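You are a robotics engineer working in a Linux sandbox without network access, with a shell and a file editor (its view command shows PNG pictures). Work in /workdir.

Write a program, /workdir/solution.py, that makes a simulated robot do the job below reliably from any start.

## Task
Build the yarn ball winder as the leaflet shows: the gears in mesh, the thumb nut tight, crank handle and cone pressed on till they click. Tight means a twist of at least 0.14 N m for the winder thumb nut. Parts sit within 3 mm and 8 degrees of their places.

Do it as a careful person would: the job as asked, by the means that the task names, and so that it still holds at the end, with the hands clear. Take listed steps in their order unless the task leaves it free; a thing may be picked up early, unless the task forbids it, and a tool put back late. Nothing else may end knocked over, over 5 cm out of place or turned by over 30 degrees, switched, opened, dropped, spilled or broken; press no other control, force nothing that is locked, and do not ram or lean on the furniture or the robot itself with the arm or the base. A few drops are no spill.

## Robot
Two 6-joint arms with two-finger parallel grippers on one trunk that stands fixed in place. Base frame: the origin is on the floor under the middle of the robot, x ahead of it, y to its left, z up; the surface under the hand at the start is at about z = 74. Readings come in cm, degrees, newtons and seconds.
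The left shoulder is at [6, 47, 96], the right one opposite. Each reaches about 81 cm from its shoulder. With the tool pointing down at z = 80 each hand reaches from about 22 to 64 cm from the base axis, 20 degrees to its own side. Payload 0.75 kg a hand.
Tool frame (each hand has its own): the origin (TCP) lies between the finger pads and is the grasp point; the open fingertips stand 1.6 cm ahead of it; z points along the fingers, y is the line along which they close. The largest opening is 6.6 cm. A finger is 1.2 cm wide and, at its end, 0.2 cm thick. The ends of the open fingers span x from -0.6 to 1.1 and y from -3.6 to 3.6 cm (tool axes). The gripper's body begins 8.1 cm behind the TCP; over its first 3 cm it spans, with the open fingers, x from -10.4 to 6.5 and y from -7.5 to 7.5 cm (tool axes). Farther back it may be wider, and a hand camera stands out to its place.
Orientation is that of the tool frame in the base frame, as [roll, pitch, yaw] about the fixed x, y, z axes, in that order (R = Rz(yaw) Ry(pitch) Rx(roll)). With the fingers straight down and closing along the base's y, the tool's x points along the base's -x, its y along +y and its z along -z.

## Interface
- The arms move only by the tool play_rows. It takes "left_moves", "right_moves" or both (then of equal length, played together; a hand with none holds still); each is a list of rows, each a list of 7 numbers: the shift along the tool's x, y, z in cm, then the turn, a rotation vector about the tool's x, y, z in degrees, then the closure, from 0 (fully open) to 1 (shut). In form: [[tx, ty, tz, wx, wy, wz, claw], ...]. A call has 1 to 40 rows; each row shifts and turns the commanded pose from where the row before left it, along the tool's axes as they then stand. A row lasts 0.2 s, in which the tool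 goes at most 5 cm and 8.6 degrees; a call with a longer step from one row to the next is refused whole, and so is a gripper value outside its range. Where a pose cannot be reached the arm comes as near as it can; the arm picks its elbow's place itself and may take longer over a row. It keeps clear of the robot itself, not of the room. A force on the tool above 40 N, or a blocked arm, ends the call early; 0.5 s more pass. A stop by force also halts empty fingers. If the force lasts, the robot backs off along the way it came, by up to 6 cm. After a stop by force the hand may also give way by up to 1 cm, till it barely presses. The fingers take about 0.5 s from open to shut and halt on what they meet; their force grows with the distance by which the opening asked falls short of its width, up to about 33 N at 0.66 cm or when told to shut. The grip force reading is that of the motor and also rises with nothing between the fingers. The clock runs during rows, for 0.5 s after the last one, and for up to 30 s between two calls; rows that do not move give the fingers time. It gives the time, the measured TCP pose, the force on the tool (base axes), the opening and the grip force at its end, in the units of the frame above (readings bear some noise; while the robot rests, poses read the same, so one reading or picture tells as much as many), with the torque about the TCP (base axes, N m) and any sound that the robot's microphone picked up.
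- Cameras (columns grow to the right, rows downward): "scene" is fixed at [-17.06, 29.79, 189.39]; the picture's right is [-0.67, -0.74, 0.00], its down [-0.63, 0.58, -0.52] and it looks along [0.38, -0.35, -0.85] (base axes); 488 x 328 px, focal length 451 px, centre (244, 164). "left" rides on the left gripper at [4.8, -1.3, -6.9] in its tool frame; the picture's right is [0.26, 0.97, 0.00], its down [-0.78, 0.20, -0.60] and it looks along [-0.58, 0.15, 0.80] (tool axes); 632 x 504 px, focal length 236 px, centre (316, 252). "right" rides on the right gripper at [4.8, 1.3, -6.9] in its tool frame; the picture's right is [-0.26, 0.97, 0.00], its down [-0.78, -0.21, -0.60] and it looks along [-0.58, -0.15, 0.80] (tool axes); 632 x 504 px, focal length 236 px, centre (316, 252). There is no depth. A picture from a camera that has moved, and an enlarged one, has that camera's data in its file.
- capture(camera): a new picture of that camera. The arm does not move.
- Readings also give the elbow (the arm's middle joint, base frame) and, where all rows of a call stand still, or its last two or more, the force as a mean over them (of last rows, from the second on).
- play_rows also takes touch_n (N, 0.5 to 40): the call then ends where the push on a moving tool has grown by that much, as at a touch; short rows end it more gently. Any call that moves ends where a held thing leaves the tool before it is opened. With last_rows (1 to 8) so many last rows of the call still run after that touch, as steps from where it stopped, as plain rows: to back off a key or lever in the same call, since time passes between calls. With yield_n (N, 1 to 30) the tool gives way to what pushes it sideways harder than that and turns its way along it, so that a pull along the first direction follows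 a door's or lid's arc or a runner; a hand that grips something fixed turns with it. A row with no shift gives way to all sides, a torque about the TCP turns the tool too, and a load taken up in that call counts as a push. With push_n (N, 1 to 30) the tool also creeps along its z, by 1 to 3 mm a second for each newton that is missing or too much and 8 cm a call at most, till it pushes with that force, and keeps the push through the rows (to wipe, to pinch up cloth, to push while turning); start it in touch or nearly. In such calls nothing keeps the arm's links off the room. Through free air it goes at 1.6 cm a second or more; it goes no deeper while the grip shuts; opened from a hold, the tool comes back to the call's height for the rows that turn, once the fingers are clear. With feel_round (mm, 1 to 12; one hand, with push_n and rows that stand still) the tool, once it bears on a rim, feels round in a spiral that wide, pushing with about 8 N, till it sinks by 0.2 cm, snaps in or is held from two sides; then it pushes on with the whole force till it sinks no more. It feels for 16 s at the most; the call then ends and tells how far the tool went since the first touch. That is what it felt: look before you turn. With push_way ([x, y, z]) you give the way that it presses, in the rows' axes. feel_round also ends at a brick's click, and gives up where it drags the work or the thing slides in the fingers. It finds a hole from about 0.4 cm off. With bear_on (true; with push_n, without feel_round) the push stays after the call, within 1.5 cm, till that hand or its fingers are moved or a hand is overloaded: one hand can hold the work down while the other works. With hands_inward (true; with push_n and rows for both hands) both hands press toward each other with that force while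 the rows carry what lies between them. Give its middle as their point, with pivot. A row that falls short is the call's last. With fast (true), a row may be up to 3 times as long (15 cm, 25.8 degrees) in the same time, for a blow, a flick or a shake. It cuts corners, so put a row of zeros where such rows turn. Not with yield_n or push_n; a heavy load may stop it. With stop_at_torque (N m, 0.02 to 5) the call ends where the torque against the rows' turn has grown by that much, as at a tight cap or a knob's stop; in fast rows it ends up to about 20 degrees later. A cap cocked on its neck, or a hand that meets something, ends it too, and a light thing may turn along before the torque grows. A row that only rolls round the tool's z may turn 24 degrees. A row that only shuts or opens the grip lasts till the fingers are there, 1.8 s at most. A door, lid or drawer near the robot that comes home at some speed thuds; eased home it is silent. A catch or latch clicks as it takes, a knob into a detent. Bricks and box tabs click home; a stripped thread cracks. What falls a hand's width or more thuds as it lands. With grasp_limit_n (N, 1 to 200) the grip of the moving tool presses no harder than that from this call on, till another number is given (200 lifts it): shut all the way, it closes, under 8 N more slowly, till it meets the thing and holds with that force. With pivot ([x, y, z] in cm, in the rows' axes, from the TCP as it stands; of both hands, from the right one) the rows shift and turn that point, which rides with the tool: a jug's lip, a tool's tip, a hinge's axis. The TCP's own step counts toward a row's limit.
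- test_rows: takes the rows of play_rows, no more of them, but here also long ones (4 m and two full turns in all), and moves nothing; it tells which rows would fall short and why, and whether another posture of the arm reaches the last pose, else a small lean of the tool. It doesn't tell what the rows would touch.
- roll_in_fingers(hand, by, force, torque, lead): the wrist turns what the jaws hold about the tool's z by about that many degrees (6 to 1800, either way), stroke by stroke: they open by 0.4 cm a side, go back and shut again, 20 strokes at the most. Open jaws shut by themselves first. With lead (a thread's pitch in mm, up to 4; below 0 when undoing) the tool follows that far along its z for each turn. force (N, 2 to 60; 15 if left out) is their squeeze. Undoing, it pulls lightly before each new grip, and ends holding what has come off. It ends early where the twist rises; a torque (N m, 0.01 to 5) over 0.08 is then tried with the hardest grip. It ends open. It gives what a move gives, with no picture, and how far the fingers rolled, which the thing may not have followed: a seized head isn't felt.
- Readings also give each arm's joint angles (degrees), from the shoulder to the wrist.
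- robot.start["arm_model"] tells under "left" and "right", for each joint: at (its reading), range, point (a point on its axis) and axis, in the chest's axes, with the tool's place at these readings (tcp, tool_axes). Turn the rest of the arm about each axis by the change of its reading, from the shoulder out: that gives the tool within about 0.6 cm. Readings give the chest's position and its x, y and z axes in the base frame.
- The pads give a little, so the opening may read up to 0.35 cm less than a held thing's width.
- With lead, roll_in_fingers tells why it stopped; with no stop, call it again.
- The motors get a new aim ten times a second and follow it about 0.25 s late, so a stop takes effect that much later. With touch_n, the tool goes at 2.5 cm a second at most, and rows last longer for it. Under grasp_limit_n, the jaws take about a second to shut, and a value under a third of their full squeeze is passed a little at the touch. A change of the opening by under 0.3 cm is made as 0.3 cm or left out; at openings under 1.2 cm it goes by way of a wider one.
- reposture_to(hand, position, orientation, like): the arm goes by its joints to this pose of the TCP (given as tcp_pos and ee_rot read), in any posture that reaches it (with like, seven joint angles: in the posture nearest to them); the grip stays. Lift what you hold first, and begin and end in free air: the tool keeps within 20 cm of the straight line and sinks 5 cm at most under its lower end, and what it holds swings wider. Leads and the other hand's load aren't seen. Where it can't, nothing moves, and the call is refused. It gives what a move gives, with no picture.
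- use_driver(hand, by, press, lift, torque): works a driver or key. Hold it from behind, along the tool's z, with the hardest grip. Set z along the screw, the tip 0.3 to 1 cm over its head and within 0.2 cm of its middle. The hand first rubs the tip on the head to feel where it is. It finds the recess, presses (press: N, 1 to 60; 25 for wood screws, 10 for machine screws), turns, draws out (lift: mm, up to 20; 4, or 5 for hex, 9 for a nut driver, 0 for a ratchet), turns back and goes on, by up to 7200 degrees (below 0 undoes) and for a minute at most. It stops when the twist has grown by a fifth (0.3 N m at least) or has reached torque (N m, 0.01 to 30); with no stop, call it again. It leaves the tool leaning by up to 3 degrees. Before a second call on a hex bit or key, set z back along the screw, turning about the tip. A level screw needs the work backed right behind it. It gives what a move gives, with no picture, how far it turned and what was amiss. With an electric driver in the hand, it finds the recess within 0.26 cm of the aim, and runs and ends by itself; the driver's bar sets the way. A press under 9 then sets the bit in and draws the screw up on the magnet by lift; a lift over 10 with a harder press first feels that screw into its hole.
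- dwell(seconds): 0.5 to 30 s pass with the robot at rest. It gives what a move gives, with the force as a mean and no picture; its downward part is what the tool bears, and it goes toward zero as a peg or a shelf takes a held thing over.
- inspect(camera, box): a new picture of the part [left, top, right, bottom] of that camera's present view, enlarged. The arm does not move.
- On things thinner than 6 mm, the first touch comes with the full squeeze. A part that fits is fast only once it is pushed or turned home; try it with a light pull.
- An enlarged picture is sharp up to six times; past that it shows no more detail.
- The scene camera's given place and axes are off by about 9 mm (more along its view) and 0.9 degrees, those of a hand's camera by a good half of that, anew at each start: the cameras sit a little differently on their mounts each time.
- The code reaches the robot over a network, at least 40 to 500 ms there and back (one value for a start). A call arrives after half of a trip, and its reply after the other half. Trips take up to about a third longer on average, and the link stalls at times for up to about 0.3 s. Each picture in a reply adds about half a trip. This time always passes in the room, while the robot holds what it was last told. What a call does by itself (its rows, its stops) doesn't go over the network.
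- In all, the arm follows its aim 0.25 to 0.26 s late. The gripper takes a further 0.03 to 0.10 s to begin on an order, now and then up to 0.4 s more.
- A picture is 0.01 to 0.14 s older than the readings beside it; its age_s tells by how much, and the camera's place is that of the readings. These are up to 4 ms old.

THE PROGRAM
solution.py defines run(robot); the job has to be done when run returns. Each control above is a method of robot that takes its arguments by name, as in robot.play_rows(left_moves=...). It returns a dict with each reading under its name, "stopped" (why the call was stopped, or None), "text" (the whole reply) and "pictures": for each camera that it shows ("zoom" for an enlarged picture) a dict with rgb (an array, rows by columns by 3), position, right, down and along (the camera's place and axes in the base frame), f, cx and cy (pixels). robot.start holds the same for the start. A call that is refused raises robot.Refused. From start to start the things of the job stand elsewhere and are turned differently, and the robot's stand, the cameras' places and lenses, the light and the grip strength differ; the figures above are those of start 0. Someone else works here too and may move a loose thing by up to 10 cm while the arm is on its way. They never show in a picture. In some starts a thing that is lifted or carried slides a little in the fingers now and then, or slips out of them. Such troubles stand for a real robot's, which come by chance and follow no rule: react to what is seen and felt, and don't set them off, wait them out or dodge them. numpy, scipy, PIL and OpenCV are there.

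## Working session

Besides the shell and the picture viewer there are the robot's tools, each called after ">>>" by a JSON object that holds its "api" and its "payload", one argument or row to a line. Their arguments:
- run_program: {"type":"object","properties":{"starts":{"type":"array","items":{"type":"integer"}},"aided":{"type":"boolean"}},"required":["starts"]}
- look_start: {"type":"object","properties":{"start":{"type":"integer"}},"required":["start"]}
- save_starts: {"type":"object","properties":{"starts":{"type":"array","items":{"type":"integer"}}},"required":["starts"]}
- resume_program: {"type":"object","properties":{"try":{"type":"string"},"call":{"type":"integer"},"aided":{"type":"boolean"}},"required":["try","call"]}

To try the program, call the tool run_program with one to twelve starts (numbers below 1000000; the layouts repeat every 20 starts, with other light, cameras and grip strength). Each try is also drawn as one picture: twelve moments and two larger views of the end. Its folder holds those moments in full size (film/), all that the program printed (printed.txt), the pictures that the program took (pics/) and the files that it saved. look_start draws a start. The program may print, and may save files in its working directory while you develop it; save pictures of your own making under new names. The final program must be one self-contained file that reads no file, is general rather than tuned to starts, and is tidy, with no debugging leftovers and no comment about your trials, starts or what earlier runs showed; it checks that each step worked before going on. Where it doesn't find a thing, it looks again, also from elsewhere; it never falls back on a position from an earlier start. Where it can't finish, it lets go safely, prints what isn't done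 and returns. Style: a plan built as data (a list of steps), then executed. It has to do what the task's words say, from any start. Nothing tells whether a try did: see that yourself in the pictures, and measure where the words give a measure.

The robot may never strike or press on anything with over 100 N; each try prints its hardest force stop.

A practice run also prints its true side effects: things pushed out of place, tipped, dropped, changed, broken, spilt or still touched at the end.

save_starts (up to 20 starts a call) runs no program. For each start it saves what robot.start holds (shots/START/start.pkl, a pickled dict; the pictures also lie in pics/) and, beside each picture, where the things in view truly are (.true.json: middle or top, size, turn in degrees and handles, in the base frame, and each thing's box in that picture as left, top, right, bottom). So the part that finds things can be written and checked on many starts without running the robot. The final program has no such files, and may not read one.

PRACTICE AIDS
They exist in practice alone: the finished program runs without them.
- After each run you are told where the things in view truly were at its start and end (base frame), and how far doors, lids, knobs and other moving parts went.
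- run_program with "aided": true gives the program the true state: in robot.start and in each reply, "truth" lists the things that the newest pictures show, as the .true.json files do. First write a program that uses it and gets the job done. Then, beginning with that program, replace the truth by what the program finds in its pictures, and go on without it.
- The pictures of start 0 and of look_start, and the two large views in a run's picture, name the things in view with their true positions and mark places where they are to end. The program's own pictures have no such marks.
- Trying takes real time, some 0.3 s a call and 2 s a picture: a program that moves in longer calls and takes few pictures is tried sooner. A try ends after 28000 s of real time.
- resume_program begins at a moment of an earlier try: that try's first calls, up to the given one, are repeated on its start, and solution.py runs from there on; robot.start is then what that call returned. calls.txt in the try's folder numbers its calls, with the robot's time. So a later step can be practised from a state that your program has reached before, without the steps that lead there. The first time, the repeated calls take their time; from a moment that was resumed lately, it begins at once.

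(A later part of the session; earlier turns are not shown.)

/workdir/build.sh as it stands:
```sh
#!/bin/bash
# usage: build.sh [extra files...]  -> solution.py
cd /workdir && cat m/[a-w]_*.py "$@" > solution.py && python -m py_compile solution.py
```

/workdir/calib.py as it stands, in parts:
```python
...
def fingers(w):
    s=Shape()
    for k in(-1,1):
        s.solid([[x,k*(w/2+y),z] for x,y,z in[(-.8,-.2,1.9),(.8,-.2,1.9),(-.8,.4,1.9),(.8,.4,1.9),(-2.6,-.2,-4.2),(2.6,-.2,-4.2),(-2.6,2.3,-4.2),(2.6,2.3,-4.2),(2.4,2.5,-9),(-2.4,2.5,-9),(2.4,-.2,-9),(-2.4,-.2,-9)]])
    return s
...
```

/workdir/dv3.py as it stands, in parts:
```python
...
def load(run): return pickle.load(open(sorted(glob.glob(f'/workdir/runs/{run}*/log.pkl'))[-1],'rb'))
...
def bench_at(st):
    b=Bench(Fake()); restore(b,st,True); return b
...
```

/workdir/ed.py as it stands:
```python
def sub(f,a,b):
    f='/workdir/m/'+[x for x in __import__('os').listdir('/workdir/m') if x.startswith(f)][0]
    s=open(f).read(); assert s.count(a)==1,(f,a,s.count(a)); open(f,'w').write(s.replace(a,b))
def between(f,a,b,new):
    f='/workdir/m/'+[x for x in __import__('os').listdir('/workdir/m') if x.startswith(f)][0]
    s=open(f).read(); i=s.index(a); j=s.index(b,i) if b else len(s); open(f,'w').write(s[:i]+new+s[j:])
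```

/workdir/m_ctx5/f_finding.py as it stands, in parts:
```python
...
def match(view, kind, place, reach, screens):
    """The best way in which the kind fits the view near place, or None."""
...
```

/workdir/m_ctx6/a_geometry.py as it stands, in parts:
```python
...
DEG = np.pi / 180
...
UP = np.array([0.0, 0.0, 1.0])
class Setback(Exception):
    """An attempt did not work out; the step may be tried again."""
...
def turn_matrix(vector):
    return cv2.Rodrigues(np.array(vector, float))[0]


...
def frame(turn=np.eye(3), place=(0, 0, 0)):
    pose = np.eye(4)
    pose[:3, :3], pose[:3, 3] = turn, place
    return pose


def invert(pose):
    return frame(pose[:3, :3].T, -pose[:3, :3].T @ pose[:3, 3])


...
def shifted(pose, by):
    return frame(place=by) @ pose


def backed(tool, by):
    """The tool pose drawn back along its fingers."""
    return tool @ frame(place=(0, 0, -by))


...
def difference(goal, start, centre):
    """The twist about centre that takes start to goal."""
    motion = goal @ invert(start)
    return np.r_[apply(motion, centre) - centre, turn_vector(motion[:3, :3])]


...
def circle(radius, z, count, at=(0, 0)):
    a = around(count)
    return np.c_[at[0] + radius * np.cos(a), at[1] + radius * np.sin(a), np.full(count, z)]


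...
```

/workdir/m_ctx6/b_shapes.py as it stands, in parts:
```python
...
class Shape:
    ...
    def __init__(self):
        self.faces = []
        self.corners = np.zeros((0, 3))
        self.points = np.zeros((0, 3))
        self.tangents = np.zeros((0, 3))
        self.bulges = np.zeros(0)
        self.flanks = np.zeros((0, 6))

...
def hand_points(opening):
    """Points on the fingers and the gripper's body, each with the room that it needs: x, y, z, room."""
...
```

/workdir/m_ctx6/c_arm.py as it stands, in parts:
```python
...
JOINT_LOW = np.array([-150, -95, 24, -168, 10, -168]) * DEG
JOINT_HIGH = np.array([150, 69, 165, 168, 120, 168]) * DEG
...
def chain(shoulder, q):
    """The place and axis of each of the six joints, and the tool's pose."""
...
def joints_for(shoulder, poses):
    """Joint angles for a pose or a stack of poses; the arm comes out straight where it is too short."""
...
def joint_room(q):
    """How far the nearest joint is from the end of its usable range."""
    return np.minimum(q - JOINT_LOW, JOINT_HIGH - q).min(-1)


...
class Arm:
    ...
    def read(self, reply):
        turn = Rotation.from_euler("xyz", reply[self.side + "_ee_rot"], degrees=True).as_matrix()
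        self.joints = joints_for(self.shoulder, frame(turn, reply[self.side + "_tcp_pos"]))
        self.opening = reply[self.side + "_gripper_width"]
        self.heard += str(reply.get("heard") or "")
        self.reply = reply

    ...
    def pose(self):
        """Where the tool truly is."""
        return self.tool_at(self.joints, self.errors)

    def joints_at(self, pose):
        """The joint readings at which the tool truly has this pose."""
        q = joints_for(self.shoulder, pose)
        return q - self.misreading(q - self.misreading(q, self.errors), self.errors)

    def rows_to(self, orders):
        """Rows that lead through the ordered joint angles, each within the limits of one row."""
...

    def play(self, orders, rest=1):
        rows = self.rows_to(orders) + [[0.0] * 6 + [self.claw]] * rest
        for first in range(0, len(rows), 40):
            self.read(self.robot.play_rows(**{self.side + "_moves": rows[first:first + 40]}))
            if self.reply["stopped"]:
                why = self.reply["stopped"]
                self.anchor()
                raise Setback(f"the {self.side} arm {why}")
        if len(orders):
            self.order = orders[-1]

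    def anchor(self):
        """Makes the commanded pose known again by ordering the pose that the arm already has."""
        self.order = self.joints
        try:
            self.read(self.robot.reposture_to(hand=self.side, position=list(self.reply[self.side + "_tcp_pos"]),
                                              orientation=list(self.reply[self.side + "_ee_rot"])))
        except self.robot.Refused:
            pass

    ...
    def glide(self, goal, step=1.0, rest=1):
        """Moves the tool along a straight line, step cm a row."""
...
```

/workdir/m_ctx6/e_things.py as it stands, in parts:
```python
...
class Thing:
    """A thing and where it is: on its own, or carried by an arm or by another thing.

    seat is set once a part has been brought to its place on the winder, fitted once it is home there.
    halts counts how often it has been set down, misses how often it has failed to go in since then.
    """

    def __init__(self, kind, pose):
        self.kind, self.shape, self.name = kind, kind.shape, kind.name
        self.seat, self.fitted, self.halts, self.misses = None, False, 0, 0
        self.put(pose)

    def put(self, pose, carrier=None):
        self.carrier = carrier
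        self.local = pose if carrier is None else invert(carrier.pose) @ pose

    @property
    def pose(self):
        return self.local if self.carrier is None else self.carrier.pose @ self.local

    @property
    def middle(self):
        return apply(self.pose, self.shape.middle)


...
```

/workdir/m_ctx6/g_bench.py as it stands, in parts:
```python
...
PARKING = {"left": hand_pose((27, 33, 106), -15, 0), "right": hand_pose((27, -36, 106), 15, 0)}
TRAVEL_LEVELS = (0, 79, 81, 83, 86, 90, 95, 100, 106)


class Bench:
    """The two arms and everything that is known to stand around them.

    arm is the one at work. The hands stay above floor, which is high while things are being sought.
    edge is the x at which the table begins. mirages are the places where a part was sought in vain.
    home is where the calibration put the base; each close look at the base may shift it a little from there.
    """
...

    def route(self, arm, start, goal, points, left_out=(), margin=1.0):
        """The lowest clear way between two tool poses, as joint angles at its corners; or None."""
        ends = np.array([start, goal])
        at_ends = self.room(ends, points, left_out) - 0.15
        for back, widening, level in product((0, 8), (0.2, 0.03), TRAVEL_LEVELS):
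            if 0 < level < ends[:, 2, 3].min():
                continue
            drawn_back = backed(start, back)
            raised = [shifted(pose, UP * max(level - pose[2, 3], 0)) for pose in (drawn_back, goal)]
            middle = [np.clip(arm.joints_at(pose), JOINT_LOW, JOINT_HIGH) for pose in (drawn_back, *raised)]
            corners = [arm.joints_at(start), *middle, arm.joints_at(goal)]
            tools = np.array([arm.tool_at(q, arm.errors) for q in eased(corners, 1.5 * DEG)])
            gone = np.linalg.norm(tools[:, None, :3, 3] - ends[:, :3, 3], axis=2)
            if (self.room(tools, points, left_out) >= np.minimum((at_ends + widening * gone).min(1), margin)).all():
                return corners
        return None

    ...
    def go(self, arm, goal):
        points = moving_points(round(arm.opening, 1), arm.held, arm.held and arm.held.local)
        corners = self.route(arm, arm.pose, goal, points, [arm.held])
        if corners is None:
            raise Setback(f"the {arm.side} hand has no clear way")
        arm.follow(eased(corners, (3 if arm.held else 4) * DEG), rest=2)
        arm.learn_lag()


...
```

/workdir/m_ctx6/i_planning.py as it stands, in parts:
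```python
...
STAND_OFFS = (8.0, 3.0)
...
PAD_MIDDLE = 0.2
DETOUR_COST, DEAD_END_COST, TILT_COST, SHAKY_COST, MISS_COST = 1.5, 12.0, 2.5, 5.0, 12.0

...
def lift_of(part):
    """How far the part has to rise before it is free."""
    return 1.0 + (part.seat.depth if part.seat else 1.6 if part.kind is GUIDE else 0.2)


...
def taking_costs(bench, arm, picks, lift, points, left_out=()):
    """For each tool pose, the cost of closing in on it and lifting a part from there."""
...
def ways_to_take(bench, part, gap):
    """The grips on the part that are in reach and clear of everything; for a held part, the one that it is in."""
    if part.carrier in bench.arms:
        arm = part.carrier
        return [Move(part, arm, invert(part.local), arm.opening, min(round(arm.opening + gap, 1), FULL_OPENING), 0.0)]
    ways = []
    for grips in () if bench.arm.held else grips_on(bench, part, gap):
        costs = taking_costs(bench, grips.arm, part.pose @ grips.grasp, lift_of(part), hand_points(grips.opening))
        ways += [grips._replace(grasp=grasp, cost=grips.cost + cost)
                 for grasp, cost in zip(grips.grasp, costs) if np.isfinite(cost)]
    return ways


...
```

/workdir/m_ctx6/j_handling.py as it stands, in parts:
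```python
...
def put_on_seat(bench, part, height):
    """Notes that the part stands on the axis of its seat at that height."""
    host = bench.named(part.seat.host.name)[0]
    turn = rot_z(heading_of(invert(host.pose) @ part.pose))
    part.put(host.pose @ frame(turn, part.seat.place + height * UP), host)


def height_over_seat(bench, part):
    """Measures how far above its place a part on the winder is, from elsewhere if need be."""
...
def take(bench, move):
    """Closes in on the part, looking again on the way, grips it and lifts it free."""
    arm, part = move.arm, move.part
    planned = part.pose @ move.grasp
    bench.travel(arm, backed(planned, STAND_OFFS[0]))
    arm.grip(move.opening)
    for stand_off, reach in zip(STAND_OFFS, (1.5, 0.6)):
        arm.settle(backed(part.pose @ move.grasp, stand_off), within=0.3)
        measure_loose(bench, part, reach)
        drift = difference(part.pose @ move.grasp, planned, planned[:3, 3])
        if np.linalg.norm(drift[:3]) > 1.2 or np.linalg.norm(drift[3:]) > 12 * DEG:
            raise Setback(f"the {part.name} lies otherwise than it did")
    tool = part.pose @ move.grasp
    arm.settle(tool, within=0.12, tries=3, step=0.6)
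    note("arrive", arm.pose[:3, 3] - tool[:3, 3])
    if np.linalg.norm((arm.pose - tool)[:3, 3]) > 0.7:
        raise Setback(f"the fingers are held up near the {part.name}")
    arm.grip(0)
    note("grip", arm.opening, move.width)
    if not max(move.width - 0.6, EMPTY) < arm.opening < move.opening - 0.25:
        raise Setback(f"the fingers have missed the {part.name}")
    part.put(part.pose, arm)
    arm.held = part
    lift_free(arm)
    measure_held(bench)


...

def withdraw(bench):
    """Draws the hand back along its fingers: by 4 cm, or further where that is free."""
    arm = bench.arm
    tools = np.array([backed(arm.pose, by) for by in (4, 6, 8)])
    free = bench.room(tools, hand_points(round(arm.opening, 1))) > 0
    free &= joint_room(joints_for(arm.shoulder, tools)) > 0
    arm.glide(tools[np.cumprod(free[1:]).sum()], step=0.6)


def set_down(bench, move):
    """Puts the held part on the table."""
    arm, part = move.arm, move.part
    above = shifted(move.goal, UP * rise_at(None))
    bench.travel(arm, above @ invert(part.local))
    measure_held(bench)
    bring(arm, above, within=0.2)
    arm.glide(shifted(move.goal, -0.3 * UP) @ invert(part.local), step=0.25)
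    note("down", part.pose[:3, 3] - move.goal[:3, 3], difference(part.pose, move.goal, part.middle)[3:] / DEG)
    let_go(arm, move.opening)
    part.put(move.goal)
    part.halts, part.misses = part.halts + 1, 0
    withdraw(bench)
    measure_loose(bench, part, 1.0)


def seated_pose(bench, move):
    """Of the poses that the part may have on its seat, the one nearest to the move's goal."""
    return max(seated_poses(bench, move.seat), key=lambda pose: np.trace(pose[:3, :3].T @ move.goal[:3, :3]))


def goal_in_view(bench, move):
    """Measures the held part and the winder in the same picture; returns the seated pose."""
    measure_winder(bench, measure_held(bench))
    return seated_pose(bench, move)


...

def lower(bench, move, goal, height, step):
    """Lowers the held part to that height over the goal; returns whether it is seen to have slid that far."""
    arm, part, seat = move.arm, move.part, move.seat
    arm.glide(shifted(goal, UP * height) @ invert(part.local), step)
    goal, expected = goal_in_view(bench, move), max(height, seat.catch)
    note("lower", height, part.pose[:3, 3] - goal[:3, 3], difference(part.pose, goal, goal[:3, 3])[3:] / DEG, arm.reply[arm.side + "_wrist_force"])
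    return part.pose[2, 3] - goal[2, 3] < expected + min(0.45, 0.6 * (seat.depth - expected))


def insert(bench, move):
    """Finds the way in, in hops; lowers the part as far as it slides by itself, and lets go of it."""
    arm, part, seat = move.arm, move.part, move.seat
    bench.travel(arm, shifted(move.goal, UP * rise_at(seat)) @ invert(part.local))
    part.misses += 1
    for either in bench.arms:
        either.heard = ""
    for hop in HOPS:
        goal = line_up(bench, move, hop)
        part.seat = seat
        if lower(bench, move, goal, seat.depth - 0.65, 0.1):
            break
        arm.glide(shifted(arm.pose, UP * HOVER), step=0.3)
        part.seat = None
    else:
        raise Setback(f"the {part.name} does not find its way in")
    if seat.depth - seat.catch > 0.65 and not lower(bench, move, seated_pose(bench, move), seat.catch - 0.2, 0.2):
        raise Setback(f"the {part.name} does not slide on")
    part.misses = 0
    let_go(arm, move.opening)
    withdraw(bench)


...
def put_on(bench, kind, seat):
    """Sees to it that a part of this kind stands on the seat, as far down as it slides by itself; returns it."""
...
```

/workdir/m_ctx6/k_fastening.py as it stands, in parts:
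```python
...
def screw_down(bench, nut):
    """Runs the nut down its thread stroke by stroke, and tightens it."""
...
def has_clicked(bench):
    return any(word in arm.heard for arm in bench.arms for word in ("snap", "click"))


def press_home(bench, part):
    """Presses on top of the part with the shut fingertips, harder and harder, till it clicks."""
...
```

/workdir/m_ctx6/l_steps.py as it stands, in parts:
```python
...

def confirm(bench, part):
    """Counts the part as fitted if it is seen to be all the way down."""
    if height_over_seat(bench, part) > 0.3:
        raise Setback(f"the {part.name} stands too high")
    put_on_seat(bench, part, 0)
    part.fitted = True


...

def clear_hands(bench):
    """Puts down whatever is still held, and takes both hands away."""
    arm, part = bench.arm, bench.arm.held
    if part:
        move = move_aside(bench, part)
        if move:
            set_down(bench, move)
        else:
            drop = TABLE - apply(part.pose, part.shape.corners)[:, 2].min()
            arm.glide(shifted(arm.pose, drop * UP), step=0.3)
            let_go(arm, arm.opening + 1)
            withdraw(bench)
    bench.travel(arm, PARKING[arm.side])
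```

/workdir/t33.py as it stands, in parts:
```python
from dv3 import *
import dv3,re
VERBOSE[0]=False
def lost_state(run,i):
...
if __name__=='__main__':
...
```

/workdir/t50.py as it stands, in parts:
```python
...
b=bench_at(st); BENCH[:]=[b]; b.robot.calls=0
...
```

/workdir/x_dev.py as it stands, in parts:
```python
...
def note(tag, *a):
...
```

View /workdir/v/m.png

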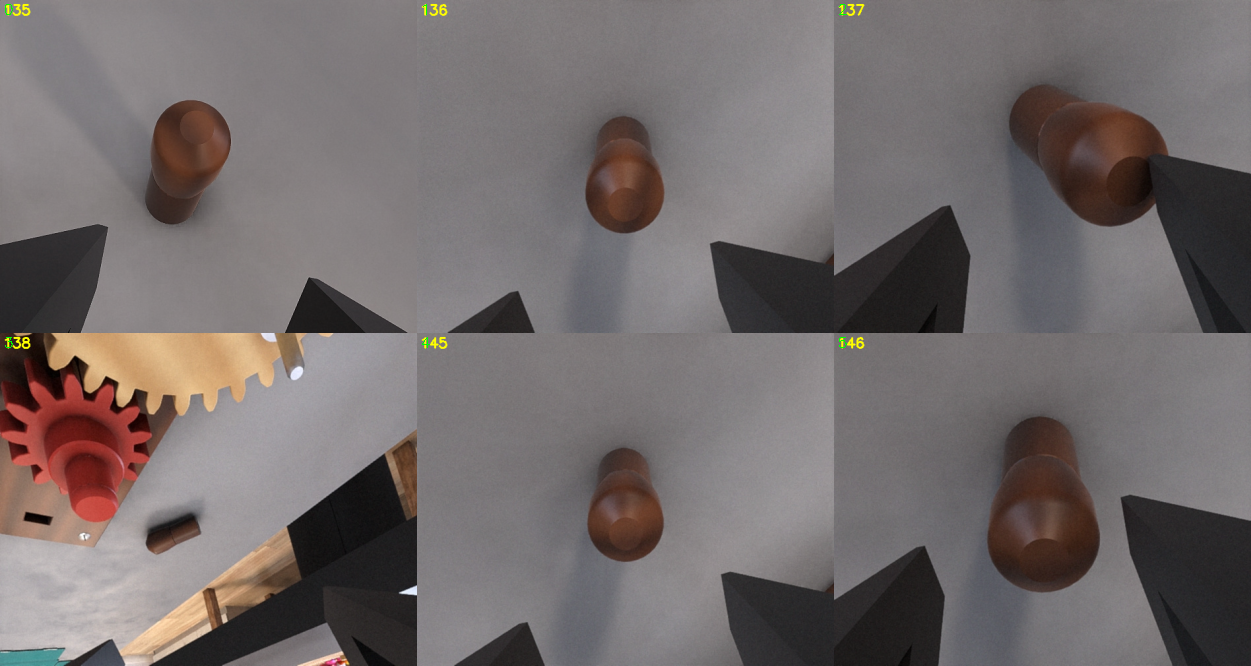

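```bash
cd /workdir && cat > t51.py <<'E'
from t33 import *
L=load(sys.argv[1]); lo,hi=int(sys.argv[2]),int(sys.argv[3])
for c,name,kw,r in L['trace']:
    if lo<=c<=hi:
        side='left' if 'left_moves' in kw or kw.get('hand')=='left' else 'right'
        rows=np.array(kw.get(side+'_moves',np.zeros((1,7))))
        print(c,name,side,len(rows),'sum',rows[:,:6].sum(0),'pos',np.array(r[side+'_tcp_pos']),'q',np.array(r[side+'_joint angles']) if side+'_joint angles' in r else [k for k in r if 'joint' in k],'F',r[side+'_wrist_force'],r['stopped'], r['text'][:0])
E
python t51.py 028_start49 416 428; python t51.py 028_start49 457 471
```

```text
416 play_rows left 21 sum [ 12.229  25.533 -25.308 -27.67  -28.815  74.317] pos [ 26.7   32.58 106.27] q [ 33.6 -21.2   0.  111.    1.5  88.7  20.4] F [6.3, -3.9, 2.7] None 
417 play_rows right 22 sum [-3.209 29.363 20.854  1.456  0.813 60.915] pos [34.88 -3.56 85.09] q [56.1 42.1  0.  65.8  0.9 74.7 98. ] F [-7.5, -10.5, 1.4] None 
418 play_rows right 2 sum [0. 0. 0. 0. 0. 0.] pos [34.91 -3.56 85.09] q [56.1 42.1  0.  65.8  0.8 74.7 98. ] F [-6.5, -10.1, 1.3] None 
419 play_rows right 4 sum [-0.8    0.113  0.316  0.825 -0.025  1.721] pos [35.15 -3.81 84.7 ] q [55.7 42.5  0.  65.8  0.8 74.6 99.1] F [-7.7, -11.6, 0.5] None 
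420 play_rows right 4 sum [-0.436  0.055  0.32   0.812  0.041  0.804] pos [35.69 -4.06 84.41] q [54.9 43.7  0.  64.2  1.2 76.  99.1] F [-9.6, -12.4, -0.3] None 
421 play_rows right 4 sum [ 0.248  0.173 -0.26  -0.417 -0.466 -0.225] pos [35.84 -3.91 84.53] q [55.  43.9  0.  63.7  0.7 76.2 99.4] F [-7.4, -10.7, -1.1] None 
422 play_rows right 4 sum [ 0.247  0.257 -0.416 -0.517  0.631  0.104] pos [35.83 -3.5  85.01] q [55.1 43.9  0.  62.6  1.2 76.7 99.5] F [-2.8, -4.7, 1.7] None 
423 play_rows right 3 sum [-0.306  0.753 -0.452 -1.741 -0.009 -1.082] pos [36.28 -3.18 85.09] q [55.1 43.9  0.  62.4  0.8 75.4 98.1] F [2.7, 3.8, -0.2] None 
425 play_rows right 7 sum [-0.443 -1.185  6.259  2.802 -0.279  1.286] pos [36.03 -4.04 80.45] q [54.8 46.5  0.  67.   0.9 69.3 98.9] F [-3.2, -5.2, 11.8] None 
426 play_rows right 3 sum [ 0.723  1.602 -1.105 -2.983  0.698 -1.284] pos [36.62 -2.97 80.3 ] q [54.8 47.9  0.  64.4  1.2 68.7 98.1] F [-6.3, -10.4, 2.2] None 
428 reposture_to right 1 sum [0. 0. 0. 0. 0. 0.] pos [36.62 -2.97 80.27] q [54.8 48.   0.  64.4  1.2 68.7 98.1] F [-0.9, -0.7, 6.0] None 
457 play_rows left 21 sum [ -4.798  35.169 -11.971   1.096  40.581  22.338] pos [ 26.33  32.85 106.6 ] q [ 33.5 -22.2   0.  111.2   1.7  89.4  19.9] F [4.2, -3.9, 1.2] None 
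458 play_rows right 22 sum [-5.131 30.676 21.797  0.425 -1.602 52.95 ] pos [36.86 -2.38 85.43] q [55.1 44.6  0.  60.4  0.6 75.1 92.5] F [-8.5, -12.2, 0.9] None 
459 play_rows right 2 sum [0. 0. 0. 0. 0. 0.] pos [36.88 -2.36 85.44] q [55.1 44.6  0.  60.4  0.6 75.  92.5] F [-7.6, -11.2, 0.5] None 
460 play_rows right 4 sum [-0.01  -1.681 -0.711  1.879 -0.095 -1.12 ] pos [35.9  -3.52 84.92] q [55.3 43.7  0.  63.2  0.5 75.9 92.3] F [10.0, 16.2, -3.0] None 
461 play_rows right 3 sum [ 0.011  1.802 -2.236 -4.372  0.427 -0.185] pos [36.71 -2.18 86.55] q [55.4 43.6  0.  60.   0.7 75.9 91.6] F [2.9, 4.7, -5.9] None 
462 play_rows right 4 sum [-0.24  -1.438  1.265  2.583 -0.354  0.806] pos [36.2  -2.97 85.8 ] q [55.3 43.1  0.  62.5  0.6 75.3 92.1] F [7.7, 10.8, -3.1] None 
464 play_rows right 8 sum [-0.326 -0.448  7.665  3.138  0.395  0.111] pos [35.97 -3.8  79.39] q [54.9 48.2  0.  65.9  0.9 69.2 91.8] F [-9.0, -11.7, 1.0] None 
465 play_rows right 4 sum [ 0.117  2.182 -4.263 -5.895  0.284  0.514] pos [37.09 -2.27 82.  ] q [54.9 46.8  0.  63.2  1.  69.1 92.1] F [-0.3, -0.9, -6.2] None 
466 play_rows right 4 sum [-0.159 -2.214  3.643  5.247 -0.228 -0.401] pos [36.32 -3.42 80.2 ] q [54.9 47.4  0.  65.7  1.  68.8 92.1] F [1.8, 2.0, 3.1] None 
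468 play_rows right 7 sum [-0.055  0.266  2.654 -0.247 -0.035 -0.172] pos [36.29 -3.45 77.52] q [54.8 50.1  0.  66.1  1.  65.9 92. ] F [-2.9, -3.7, 3.8] None 
469 play_rows right 3 sum [-0.029  1.07  -0.834 -1.957 -0.139 -0.186] pos [36.89 -2.78 77.98] q [54.8 50.5  0.  64.3  0.8 65.9 91.7] F [-7.5, -10.7, 3.3] None 
470 play_rows right 4 sum [ 0.085 -0.393 -1.1   -0.348  0.261  0.644] pos [36.57 -3.22 77.87] q [54.7 49.7  0.  66.1  1.  65.2 91.7] F [9.4, 14.0, -4.5] None 
471 play_rows right 2 sum [0. 0. 0. 0. 0. 0.] pos [36.52 -3.23 77.91] q [54.7 49.7  0.  66.   1.2 65.4 91.7] F [1.4, 2.2, -0.3] None 
```

```bash
cd /workdir && cat > t52.py <<'E'
from t33 import *
def orders(L,v0,hi,side='right'):
    st=L['views'][v0]['state']; b=bench_at(st); arm=[a for a in b.arms if a.side==side][0]
    P=chain(arm.shoulder,arm.order)[2]; c0=L['views'][v0]['call']; out=[]
    for c,name,kw,r in L['trace']:
        if c0<c<=hi and side+'_moves' in kw:
            for row in kw[side+'_moves']: P=P@frame(turn_matrix(np.array(row[3:6])*DEG),row[:3])
            arm.read(r); out.append((c,joints_for(arm.shoulder,P),arm.joints))
    return out,arm
if __name__=='__main__':
    L=load(sys.argv[1]); out,arm=orders(L,int(sys.argv[2]),int(sys.argv[3]))
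    print('lag',arm.lag/DEG)
    for c,o,q in out: print(c,'order',o/DEG,'q',q/DEG,'q-o',(q-o)/DEG)
    for i in range(int(sys.argv[2]),int(sys.argv[2])+4): print(i,L['views'][i]['call'],np.ravel(L['views'][i]['state']['arms'][0]['lag'])/DEG)
E
python t52.py 028_start49 135 426; python t52.py 028_start49 144 471
```

```text
lag [[-0.72   0.301 -0.413 -0.266 -0.213 -1.07 ]
 [-0.62   1.594  0.315  0.067  0.22  -0.468]]
417 order [ 55.763  43.672  61.061   1.201  76.303 100.561] q [56.071 42.133 65.737  0.812 74.747 98.03 ] q-o [ 0.308 -1.539  4.675 -0.388 -1.556 -2.531]
418 order [ 55.763  43.672  61.061   1.201  76.303 100.561] q [56.087 42.104 65.787  0.696 74.64  98.081] q-o [ 0.323 -1.568  4.726 -0.505 -1.663 -2.481]
419 order [ 54.863  44.472  60.261   1.298  77.135 101.361] q [55.708 42.528 65.794  0.713 74.606 99.196] q-o [ 0.845 -1.944  5.533 -0.586 -2.529 -2.165]
420 order [ 54.331  45.272  59.461   1.476  77.935 101.597] q [54.92  43.779 64.083  1.096 76.12  99.106] q-o [ 0.589 -1.493  4.622 -0.38  -1.815 -2.492]
421 order [ 54.746  45.427  58.661   0.941  78.258 101.906] q [55.043 43.977 63.456  0.655 76.315 99.467] q-o [ 0.297 -1.45   4.795 -0.287 -1.943 -2.438]
422 order [ 54.746  45.424  57.861   1.459  78.424 101.925] q [55.14  44.009 62.421  1.107 76.835 99.642] q-o [ 0.393 -1.415  4.56  -0.351 -1.589 -2.283]
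423 order [ 54.391  45.395  57.061   1.096  77.555 100.58 ] q [55.06  43.887 62.441  0.781 75.382 98.144] q-o [ 0.669 -1.509  5.379 -0.315 -2.173 -2.437]
425 order [ 54.201  48.923  62.921   1.398  70.976 101.406] q [54.744 46.558 66.813  0.813 69.445 98.932] q-o [ 0.542 -2.365  3.892 -0.585 -1.531 -2.474]
426 order [ 54.536  49.623  59.392   1.509  70.736 100.487] q [54.774 47.95  64.381  1.149 68.724 98.238] q-o [ 0.238 -1.673  4.988 -0.36  -2.012 -2.249]
135 415 [-0.72   0.301 -0.413 -0.266 -0.213 -1.07  -0.62   1.594  0.315  0.067  0.22  -0.468]
136 424 [ 0.381 -1.491  1.987 -0.447 -2.051 -2.713  0.666  0.697  5.115 -0.284 -1.832 -1.889]
137 427 [ 0.257 -1.777  2.576 -0.399 -2.099 -2.704  0.53   0.555  5.094 -0.26  -1.928 -2.158]
138 433 [ 0.082 -1.377  1.776 -0.455 -1.699 -2.304  0.182  1.355  4.694 -0.355 -1.128 -1.358]
lag [[-0.224 -1.617  0.414 -0.031 -0.499 -1.29 ]
 [-0.124  0.873  4.013  0.214  0.072 -0.529]]
458 order [55.461 44.756 58.588  0.3   75.533 93.186] q [55.135 44.641 60.334  0.522 75.102 92.6  ] q-o [-0.326 -0.115  1.745  0.222 -0.432 -0.586]
459 order [55.461 44.756 58.588  0.3   75.533 93.186] q [55.129 44.702 60.201  0.522 75.174 92.595] q-o [-0.331 -0.054  1.613  0.222 -0.359 -0.591]
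460 order [55.542 41.865 62.587  0.293 76.307 92.144] q [55.313 43.736 63.088  0.435 75.96  92.39 ] q-o [-0.229  1.871  0.501  0.142 -0.346  0.247]
461 order [55.371 41.388 59.194  0.573 75.795 91.748] q [55.355 43.731 59.828  0.605 76.023 91.713] q-o [-0.016  2.343  0.634  0.031  0.228 -0.035]
462 order [55.277 40.914 62.598  0.32  75.461 92.498] q [55.34  43.121 62.445  0.558 75.413 92.191] q-o [ 0.063  2.207 -0.153  0.238 -0.047 -0.307]
464 order [54.826 47.802 65.079  0.892 69.218 91.897] q [54.923 48.212 65.817  0.884 69.244 91.867] q-o [ 0.097  0.41   0.738 -0.008  0.027 -0.03 ]
465 order [54.782 44.939 62.068  0.923 69.189 92.442] q [54.872 46.833 63.055  0.92  69.176 92.159] q-o [ 0.089  1.893  0.987 -0.003 -0.013 -0.283]
466 order [54.78  47.443 64.791  0.925 69.215 91.959] q [54.829 47.493 65.489  0.946 68.884 92.16 ] q-o [ 0.049  0.05   0.698  0.021 -0.331  0.202]
468 order [54.768 50.171 64.975  0.898 66.058 91.742] q [54.835 50.115 65.954  0.972 65.999 92.009] q-o [ 0.067 -0.056  0.978  0.074 -0.059  0.267]
469 order [54.761 50.249 63.111  0.669 65.892 91.667] q [54.821 50.505 64.178  0.683 65.997 91.736] q-o [0.061 0.255 1.067 0.014 0.105 0.069]
470 order [54.764 48.102 65.066  0.944 65.727 92.203] q [54.75  49.686 66.042  0.922 65.244 91.75 ] q-o [-0.013  1.585  0.976 -0.022 -0.484 -0.452]
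471 order [54.764 48.102 65.066  0.944 65.727 92.203] q [54.711 49.636 66.062  1.148 65.366 91.813] q-o [-0.053  1.534  0.996  0.204 -0.362 -0.39 ]
144 456 [-0.224 -1.617  0.414 -0.031 -0.499 -1.29  -0.124  0.873  4.013  0.214  0.072 -0.529]
145 463 [-0.156 -0.349 -0.122  0.031 -0.327 -0.366  0.043  2.211  2.545  0.229 -0.009  0.119]
146 467 [-0.149  0.042  0.592  0.016 -0.456 -0.254  0.057  2.033  2.302  0.222 -0.266  0.173]
147 473 [-0.177 -0.014  0.881 -0.024 -0.51  -0.419  0.002  1.69   1.846  0.076 -0.374  0.039]
```

```bash
cd /workdir && cat > t53.py <<'E'
from t33 import *
import collections
L=load('028_start49')
for c,name,kw,r in L['trace']:
    if c in(416,417,418): print(c,r['text'][:700].replace('\n',' | '),'\n')
for i in range(100,137):
    a=L['views'][i]['state']['arms'][0]; print(i,L['views'][i]['call'],(a['joints']-a['order'])/DEG, a['joints']/DEG)
E
python t53.py
```

```text
416 clock: 898.5 | left_tcp_pos: [26.7, 32.58, 106.27] | left_ee_rot: [-178.0, 0.9, 166.8] | left_wrist_force: [6.3, -3.9, 2.7] | left_mean force: [6.46, -4.55, 2.99] | left_ft_torque: [-0.21, -0.2, 0.0] | left_gripper_width: 3.03 | left_finger_force: 0.1 | left_joint angles: [33.6, -21.2, 0.0, 111.0, 1.5, 88.7, 20.4] | left_elbow: [1.59, 49.9, 126.11] | right_tcp_pos: [26.87, -37.44, 106.1] | right_ee_rot: [179.4, -0.6, -161.3] | right_wrist_force: [1.5, 1.1, 1.2] | right_mean force: [1.27, 0.57, -0.26] | right_ft_torque: [-0.02, -0.01, 0.01] | right_gripper_width: 3.85 | right_finger_force: 0.1 | right_joint angles: [24.1, -24.1, 0.0, 113.6, 0.7, 91.1, 5.3] | right_elbow: [-0.2, -49.79, 125.8] | left joints allow a turn about the  

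417 clock: 903.5 | left_tcp_pos: [26.65, 32.64, 106.21] | left_ee_rot: [-178.1, 0.8, 166.8] | left_wrist_force: [5.3, -3.2, 2.3] | left_mean force: [5.38, -3.63, 1.94] | left_ft_torque: [-0.2, -0.11, 0.03] | left_gripper_width: 3.03 | left_finger_force: 0.1 | left_joint angles: [33.6, -21.3, 0.0, 111.2, 1.5, 88.7, 20.4] | left_elbow: [1.59, 50.01, 126.1] | right_tcp_pos: [34.88, -3.56, 85.09] | right_ee_rot: [-177.3, -0.4, 137.8] | right_wrist_force: [-7.5, -10.5, 1.4] | right_mean force: [-7.46, -11.27, 1.07] | right_ft_torque: [-0.14, 0.14, -0.04] | right_gripper_width: 3.85 | right_finger_force: 0.0 | right_joint angles: [56.1, 42.1, 0.0, 65.8, 0.9, 74.7, 98.0] | right_elbow: [19.71, -26.62, 114.32] | right joints allow a turn ab 

418 clock: 904.7 | left_tcp_pos: [26.64, 32.64, 106.2] | left_ee_rot: [-178.1, 0.8, 166.8] | left_wrist_force: [4.3, -3.1, 1.5] | left_mean force: [4.81, -3.28, 1.39] | left_ft_torque: [-0.17, -0.13, 0.03] | left_gripper_width: 3.03 | left_finger_force: 0.0 | left_joint angles: [33.6, -21.3, 0.0, 111.2, 1.5, 88.7, 20.4] | left_elbow: [1.52, 50.0, 126.1] | right_tcp_pos: [34.91, -3.56, 85.09] | right_ee_rot: [-177.4, -0.3, 137.8] | right_wrist_force: [-6.5, -10.1, 1.3] | right_mean force: [-6.52, -10.73, 0.94] | right_ft_torque: [-0.16, 0.19, 0.04] | right_gripper_width: 3.22 | right_finger_force: 0.0 | right_joint angles: [56.1, 42.1, 0.0, 65.8, 0.8, 74.7, 98.0] | right_elbow: [19.71, -26.62, 114.32] | right joints allow a turn abou 

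100 284 [-0.034  0.68  -0.334 -0.297  0.662 -0.035] [ 40.394  49.074  63.647   2.349  60.975 -12.179]
101 285 [-0.034  0.68  -0.334 -0.297  0.662 -0.035] [ 40.394  49.074  63.647   2.349  60.975 -12.179]
102 289 [-0.043  3.082 -0.888 -0.06   0.699  0.034] [ 40.163  41.108  63.403   2.504  69.45  -12.254]
103 290 [-0.043  3.082 -0.888 -0.06   0.699  0.034] [ 40.163  41.108  63.403   2.504  69.45  -12.254]
104 294 [ 0.182  3.729 -2.927 -0.228  1.547  0.664] [  27.248   57.881   38.139    1.115   85.4   -138.857]
105 296 [ 0.03   0.75  -0.913  0.122  0.734  0.372] [  27.048   59.209   43.897    1.604   77.966 -142.992]
106 302 [-0.307  3.856 -2.051 -0.032  1.597 -0.15 ] [  27.322   61.804   42.395    1.082   77.513 -142.831]
107 304 [-0.189  1.185 -1.368 -0.125  0.939  0.195] [  32.305   39.549   73.222    3.198   69.395 -104.319]
108 305 [-0.189  1.185 -1.368 -0.125  0.939  0.195] [  32.305   39.549   73.222    3.198   69.395 -104.319]
109 310 [-0.263  0.57  -0.92  -0.08   0.933  0.286] [  32.148   40.571   73.       3.181   68.701 -104.511]
110 311 [-0.263  0.57  -0.92  -0.08   0.933  0.286] [  32.148   40.571   73.       3.181   68.701 -104.511]
111 315 [ 0.156  2.626 -0.01  -0.148  0.133  0.195] [  31.907   35.008   67.04     2.829   80.006 -104.67 ]
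112 316 [ 0.156  2.626 -0.01  -0.148  0.133  0.195] [  31.907   35.008   67.04     2.829   80.006 -104.67 ]
113 326 [-0.069  1.199 -0.906 -0.086  0.625  0.579] [  32.709   40.602   74.012    1.094   67.234 -149.032]
114 327 [-0.069  1.199 -0.906 -0.086  0.625  0.579] [  32.709   40.602   74.012    1.094   67.234 -149.032]
115 335 [-0.158  1.152 -0.987 -0.035  0.571  0.463] [  33.129   40.979   74.041    1.158   66.912 -148.945]
116 336 [-0.158  1.152 -0.987 -0.035  0.571  0.463] [  33.129   40.979   74.041    1.158   66.912 -148.945]
117 342 [ 0.028  2.519 -0.736 -0.039  0.545  0.516] [  32.812   40.295   73.739    1.176   67.185 -149.351]
118 343 [ 0.028  2.519 -0.736 -0.039  0.545  0.516] [  32.812   40.295   73.739    1.176   67.185 -149.351]
119 351 [-0.056  2.373 -0.706 -0.024  0.477  0.551] [  32.668   40.269   73.782    1.272   66.535 -149.438]
120 352 [-0.056  2.373 -0.706 -0.024  0.477  0.551] [  32.668   40.269   73.782    1.272   66.535 -149.438]
121 359 [ 0.062  2.4   -0.716 -0.268  0.432  0.744] [  32.853   40.506   74.23     1.072   66.892 -149.181]
122 360 [ 0.062  2.4   -0.716 -0.268  0.432  0.744] [  32.853   40.506   74.23     1.072   66.892 -149.181]
123 366 [-0.104  1.198 -0.796 -0.104  0.48   0.348] [  33.039   41.081   73.841    1.348   66.557 -149.508]
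124 367 [-0.104  1.198 -0.796 -0.104  0.48   0.348] [  33.039   41.081   73.841    1.348   66.557 -149.508]
125 373 [-0.101  2.478 -0.563 -0.277  0.587  0.673] [  32.802   40.71    74.583    0.884   66.44  -149.267]
126 374 [-0.101  2.478 -0.563 -0.277  0.587  0.673] [  32.802   40.71    74.583    0.884   66.44  -149.267]
127 381 [ 0.041  0.531  0.323  0.065 -0.3    0.393] [  33.068   41.504   74.643    1.022   66.209 -149.672]
128 382 [ 0.041  0.531  0.323  0.065 -0.3    0.393] [  33.068   41.504   74.643    1.022   66.209 -149.672]
129 393 [ 0.025  2.046  0.93  -0.18  -0.23  -2.604] [  33.482   34.856   69.603    0.41    76.877 -142.421]
130 394 [ 0.025  2.046  0.93  -0.18  -0.23  -2.604] [  33.482   34.856   69.603    0.41    76.877 -142.421]
131 399 [-2.847  1.427 -0.387 -0.357 -0.326 -5.758] [ 24.004 -23.755 113.219   0.743  90.97    5.317]
132 401 [-2.847  1.427 -0.387 -0.357 -0.326 -5.758] [ 24.004 -23.755 113.219   0.743  90.97    5.317]
133 406 [-2.847  1.427 -0.387 -0.357 -0.326 -5.758] [ 24.004 -23.755 113.219   0.743  90.97    5.317]
134 408 [-2.847  1.427 -0.387 -0.357 -0.326 -5.758] [ 24.004 -23.755 113.219   0.743  90.97    5.317]
135 415 [-2.847  1.427 -0.387 -0.357 -0.326 -5.758] [ 24.004 -23.755 113.219   0.743  90.97    5.317]
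136 424 [ 0.669 -1.509  5.379 -0.315 -2.173 -2.437] [55.06  43.887 62.441  0.781 75.382 98.144]
```

```bash
cd /workdir && cat > t54.py <<'E'
from t33 import *
for f in sorted(glob.glob(sys.argv[1]+'/log.pkl')):
    L=pickle.load(open(f,'rb')); out=[]; last=0
    steps={v[0]:k for k,v in L['states'].items()}
    for i,v in enumerate(L['views']):
        if not v['state']: continue
        a=v['state']['arms'][v['state']['arm']]; d=(a['joints']-a['order'])/DEG
        bad=abs(d[0])>0.8 or abs(d[5])>1.3 or abs(d[3])>1.3
        if bad and not last: out.append(f"v{i}({steps[max([c for c in steps if c<=v['call']],default=min(steps))]}) {d[[0,3,5]].round(1)}")
        last=bad
    print(f.split('/')[1],' '.join(out))
E
python t54.py 'runs/02[678]*'; python - <<'E'
import pickle
L=pickle.load(open('/workdir/runs/028_start49/log.pkl','rb'))
for c,name,kw,r in L['trace']:
    if 383<=c<=392: print(c,name,len(kw.get('right_moves',[])),r['right_joint angles'],r['right_ft_torque'],[l for l in r['text'].split('\n') if not l.startswith(('left','right_','clock','chest','right joints'))])
E
```

```text
026_start12 
026_start2 
026_start3 v27(s2) [-1.5 -0.5 -0.1] v152(s7) [-0.3 -1.3  1.2]
026_start4 
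026_start5 v25(s1) [-0.4  1.3 -1.6]
026_start7 
026_start8 
026_start9 v45(s3) [ 0.3  1.6 -1.5]
027_start27 
027_start32 
027_start34 
027_start35 
027_start36 
027_start37 
027_start38 
027_start39 
028_start30 
028_start31 
028_start32 v23(s0) [-0.2 -1.5  1.2]
028_start33 v22(s0) [-0.1 -1.4  1. ]
028_start37 
028_start46 
028_start49 v28(s1) [-0.1  2.5 -2.7] v129(s6) [ 0.  -0.2 -2.6] v136(s7) [ 0.7 -0.3 -2.4] v201(s9) [ 0.1  1.2 -1.5]
383 play_rows 4 [33.0, 40.5, 0.0, 75.2, 1.3, 66.3, -150.5] [0.11, -0.27, 0.0] []
384 play_rows 3 [33.0, 40.9, 0.0, 74.3, 1.3, 66.2, -150.2] [-0.02, 0.15, -0.01] []
385 play_rows 2 [33.0, 40.9, 0.0, 74.3, 1.1, 66.3, -150.0] [0.36, -0.26, 0.09] []
386 play_rows 3 [33.0, 40.9, 0.0, 74.3, 1.1, 66.3, -149.1] [0.37, -0.2, 0.23] []
387 play_rows 3 [33.0, 40.9, 0.0, 74.3, 1.0, 66.2, -146.8] [-0.1, 0.35, 0.29] []
388 play_rows 3 [33.0, 40.9, 0.0, 74.3, 0.9, 66.3, -144.5] [0.35, -0.2, 0.24] []
389 play_rows 3 [33.0, 40.9, 0.0, 74.4, 0.9, 66.1, -141.9] [-0.22, 0.42, 0.24] []
390 play_rows 3 [33.1, 40.9, 0.0, 74.4, 0.8, 66.1, -140.1] [0.08, -0.3, 0.45] []
391 play_rows 2 [33.1, 40.9, 0.0, 74.6, 0.7, 65.9, -140.1] [-0.12, 0.3, -0.02] ["right hand out of reach, approached as far as the arm can: row 1 (row 1: the arm can't take that pose from this posture; short by 0.0 cm and 3.0 degrees)"]
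392 play_rows 16 [33.5, 34.8, 0.0, 69.8, 0.4, 76.8, -142.5] [0.25, -0.25, 0.02] []
```

```bash
cd /workdir && python - <<'E'
import pickle,glob,re,collections
cnt=collections.Counter(); ex={}
for f in sorted(glob.glob('runs/02[4-8]*/log.pkl')):
    L=pickle.load(open(f,'rb'))
    for c,name,kw,r in L['trace']:
        for l in r['text'].split('\n'):
            if re.match(r'(left|right)_|clock|chest|(left|right) joints allow',l): continue
            k=re.sub(r'-?[\d.]+','#',l)[:170]; cnt[k]+=1; ex.setdefault(k,[]).append((f.split('/')[1][:3]+f.split('start')[1].split('/')[0].rjust(3,'_'),c,re.findall(r'short by [\d.]+ cm and [\d.]+',l)))
for k,n in cnt.most_common(): print(n,k,ex[k][:12] if 'short' in k else '')
print(r.keys())
E
```

```text
38 heard: snap 
22 stopped in row # (right hand): the torque grew by the amount asked; the commanded pose is now the measured one 
9 stopped in row # (right hand): the held thing left the tool; the commanded pose is now the measured one 
1 the left tool went since the first touch: [#, #, #] 
1 heard: thud, thud 
1 right hand out of reach, approached as far as the arm can: row # (row #: the arm can't take that pose from this posture; short by # cm and # degrees) [('028_49', 391, ['short by 0.0 cm and 3.0'])]
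dict_keys(['stopped', 'text', 'clock', 'left_tcp_pos', 'left_ee_rot', 'left_wrist_force', 'left_mean force', 'left_ft_torque', 'left_gripper_width', 'left_finger_force', 'left_joint angles', 'left_elbow', 'right_tcp_pos', 'right_ee_rot', 'right_wrist_force', 'right_mean force', 'right_ft_torque', 'right_gripper_width', 'right_finger_force', 'right_joint angles', 'right_elbow', "left joints allow a turn about the tool's z of", 'chest position', 'chest axes'])
```

```bash
cd /workdir && cat > e1.py <<'E'
from ed import *
# 1. detours
sub('g_','''TRAVEL_LEVELS = (0, 79, 81, 83, 86, 90, 95, 100, 106)
''','''TRAVEL_LEVELS = (0, 79, 81, 83, 86, 90, 95, 100, 106)

# back: how far the hand first draws back along its fingers. aside: how far the way is then shifted.
# widening: by how much the room around the hand has to grow for each cm that it is from either end.
Detour = namedtuple("Detour", "back aside widening")
PLAIN_WAYS = [Detour(back, np.zeros(3), widening) for back in (0, 8) for widening in (0.2, 0.03)]
ALL_WAYS = PLAIN_WAYS + [Detour(0, aside, widening) for widening in (0.03, 0)
                         for aside in np.r_[circle(8, 0, 4), np.zeros((1, 3))]]
''')
between('g_','    def route(','            corners = ','''    def route(self, arm, start, goal, points, left_out=(), detours=PLAIN_WAYS):
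        """The lowest clear way between two tool poses, as joint angles at its corners; or None."""
        ends = np.array([start, goal])
        at_ends = self.room(ends, points, left_out) - 0.15
        for (back, aside, widening), level in product(detours, TRAVEL_LEVELS):
            if 0 < level < ends[:, 2, 3].min():
                continue
            drawn_back = backed(start, back)
            raised = [shifted(pose, aside + UP * max(level - pose[2, 3], 0)) for pose in (drawn_back, goal)]
            middle = [np.clip(arm.joints_at(pose), JOINT_LOW, JOINT_HIGH) for pose in (drawn_back, *raised)]
''')
sub('g_','.min(1), margin)).all()','.min(1), 1)).all()')
sub('g_','goal, points, [arm.held])\n        if corners','goal, points, [arm.held], ALL_WAYS)\n        if corners')
# 2. withdraw
between('j_','def withdraw(','def set_down','''def withdraw(bench):
    """Draws the hand back along its fingers: by 4 cm, or further where that is free. If it is backed up, it rises."""
    arm = bench.arm
    tools = np.array([backed(arm.pose, by) for by in (4, 6, 8)] + [shifted(arm.pose, 4 * UP)])
    room = bench.room(tools, hand_points(round(arm.opening, 1)))
    free = (room > 0) & (joint_room(joints_for(arm.shoulder, tools)) > 0)
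    backed_up = room[0] < min(room[-1], 0) - 0.5
    arm.glide(tools[-1 if backed_up else np.cumprod(free[1:3]).sum()], step=0.6)


''')
# 3. failed picks
sub('e_','''since then.
    """
''','''since then.
    tried holds the tool poses in which a hand has set out to take it without getting it.
    """
''')
sub('e_','''self.seat, self.fitted, self.halts, self.misses = None, False, 0, 0''','''self.seat, self.fitted, self.halts, self.misses, self.tried = None, False, 0, 0, []''')
sub('i_','''        costs = taking_costs(bench, grips.arm, part.pose @ grips.grasp, lift_of(part), hand_points(grips.opening))
''','''        picks = part.pose @ grips.grasp
        costs = taking_costs(bench, grips.arm, picks, lift_of(part), hand_points(grips.opening))
        for tried in part.tried:
            costs += RETRY_COST * (np.linalg.norm(picks - tried, axis=1) < (0.4, 0.4, 0.4, 1)).all(1)
''')
sub('i_','SHAKY_COST, MISS_COST = 1.5, 12.0, 2.5, 5.0, 12.0','SHAKY_COST, MISS_COST, RETRY_COST = 1.5, 12.0, 2.5, 5.0, 12.0, 1.5')
sub('j_','''    bench.travel(arm, backed(planned, STAND_OFFS[0]))
''','''    part.tried.append(planned)
    bench.travel(arm, backed(planned, STAND_OFFS[0]))
''')
sub('j_','''    arm.held = part
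    lift_free''','''    arm.held, part.tried = part, []
    lift_free''')
# 4. wedged
between('j_','def lower(','def insert(','''def lower(bench, move, goal, height, step):
    """Lowers the held part to that height over the goal; returns the height at which it is then seen."""
    arm, part = move.arm, move.part
    arm.glide(shifted(goal, UP * height) @ invert(part.local), step)
    goal = goal_in_view(bench, move)
    note("lower", height, part.pose[:3, 3] - goal[:3, 3], difference(part.pose, goal, goal[:3, 3])[3:] / DEG, arm.reply[arm.side + "_wrist_force"])
    return part.pose[2, 3] - goal[2, 3]


''')
sub('j_','''        if lower(bench, move, goal, seat.depth - 0.65, 0.1):
''','''        if lower(bench, move, goal, seat.depth - 0.65, 0.1) < seat.depth - min(0.26, 0.4 * travel):
''')
sub('j_','''    arm, part, seat = move.arm, move.part, move.seat
    bench.travel(arm, shifted(move.goal''','''    arm, part, seat = move.arm, move.part, move.seat
    travel = seat.depth - seat.catch
    bench.travel(arm, shifted(move.goal''')
sub('j_','''    if seat.depth - seat.catch > 0.65 and not lower(bench, move, seated_pose(bench, move), seat.catch - 0.2, 0.2):
        raise Setback(f"the {part.name} does not slide on")
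    part.misses = 0
''','''    if travel > 0.65 and lower(bench, move, seated_pose(bench, move), seat.catch - 0.2, 0.2) > seat.depth - 0.7:
        raise Setback(f"the {part.name} does not slide on")
''')
# 5. click
between('l_','def confirm(','def clear_hands','''def count_as_fitted(bench, part):
    put_on_seat(bench, part, 0)
    part.fitted = True


def slide_on(bench, kind, seat):
    count_as_fitted(bench, put_on(bench, kind, seat))


def screw_on(bench, kind, seat):
    nut = put_on(bench, kind, seat)
    screw_down(bench, nut)
    if height_over_seat(bench, nut) > 0.3:
        raise Setback("the thumb nut has jammed too high up")
    count_as_fitted(bench, nut)


def press_on(bench, kind, seat):
    part = put_on(bench, kind, seat)
    if not has_clicked(bench):
        press_home(bench, part)
    count_as_fitted(bench, part)


''')
# 6. anchor
between('c_','    def play(','    def anchor','''    def play(self, orders, rest=1):
        rows, short = self.rows_to(orders) + [[0.0] * 6 + [self.claw]] * rest, False
        for first in range(0, len(rows), 40):
            self.read(self.robot.play_rows(**{self.side + "_moves": rows[first:first + 40]}))
            short |= "out of reach" in self.reply["text"]
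            if self.reply["stopped"]:
                why = self.reply["stopped"]
                self.anchor()
                raise Setback(f"the {self.side} arm {why}")
        if short:
            self.anchor()
        elif len(orders):
            self.order = orders[-1]

''')
E
python e1.py && ./build.sh x_dev.py x_main.py && cat >> t50.py <<'E'
t0=time.time(); c=b.route(arm,arm.pose,goal,pts,[None],ALL_WAYS); print(time.time()-t0,[np.round(x/DEG) for x in c])
E
python t50.py | tail -1
```

```text
1.5483880043029785 [array([-19.,  19., 135., 111.,  39.,  30.]), array([-19.,  19., 135., 111.,  39.,  30.]), array([ -3.,  17., 138., 132.,  34.,  22.]), array([ 12.,  33.,  81.,   4.,  66., -73.]), array([  3.,  31.,  85.,   4.,  65., -82.])]
```

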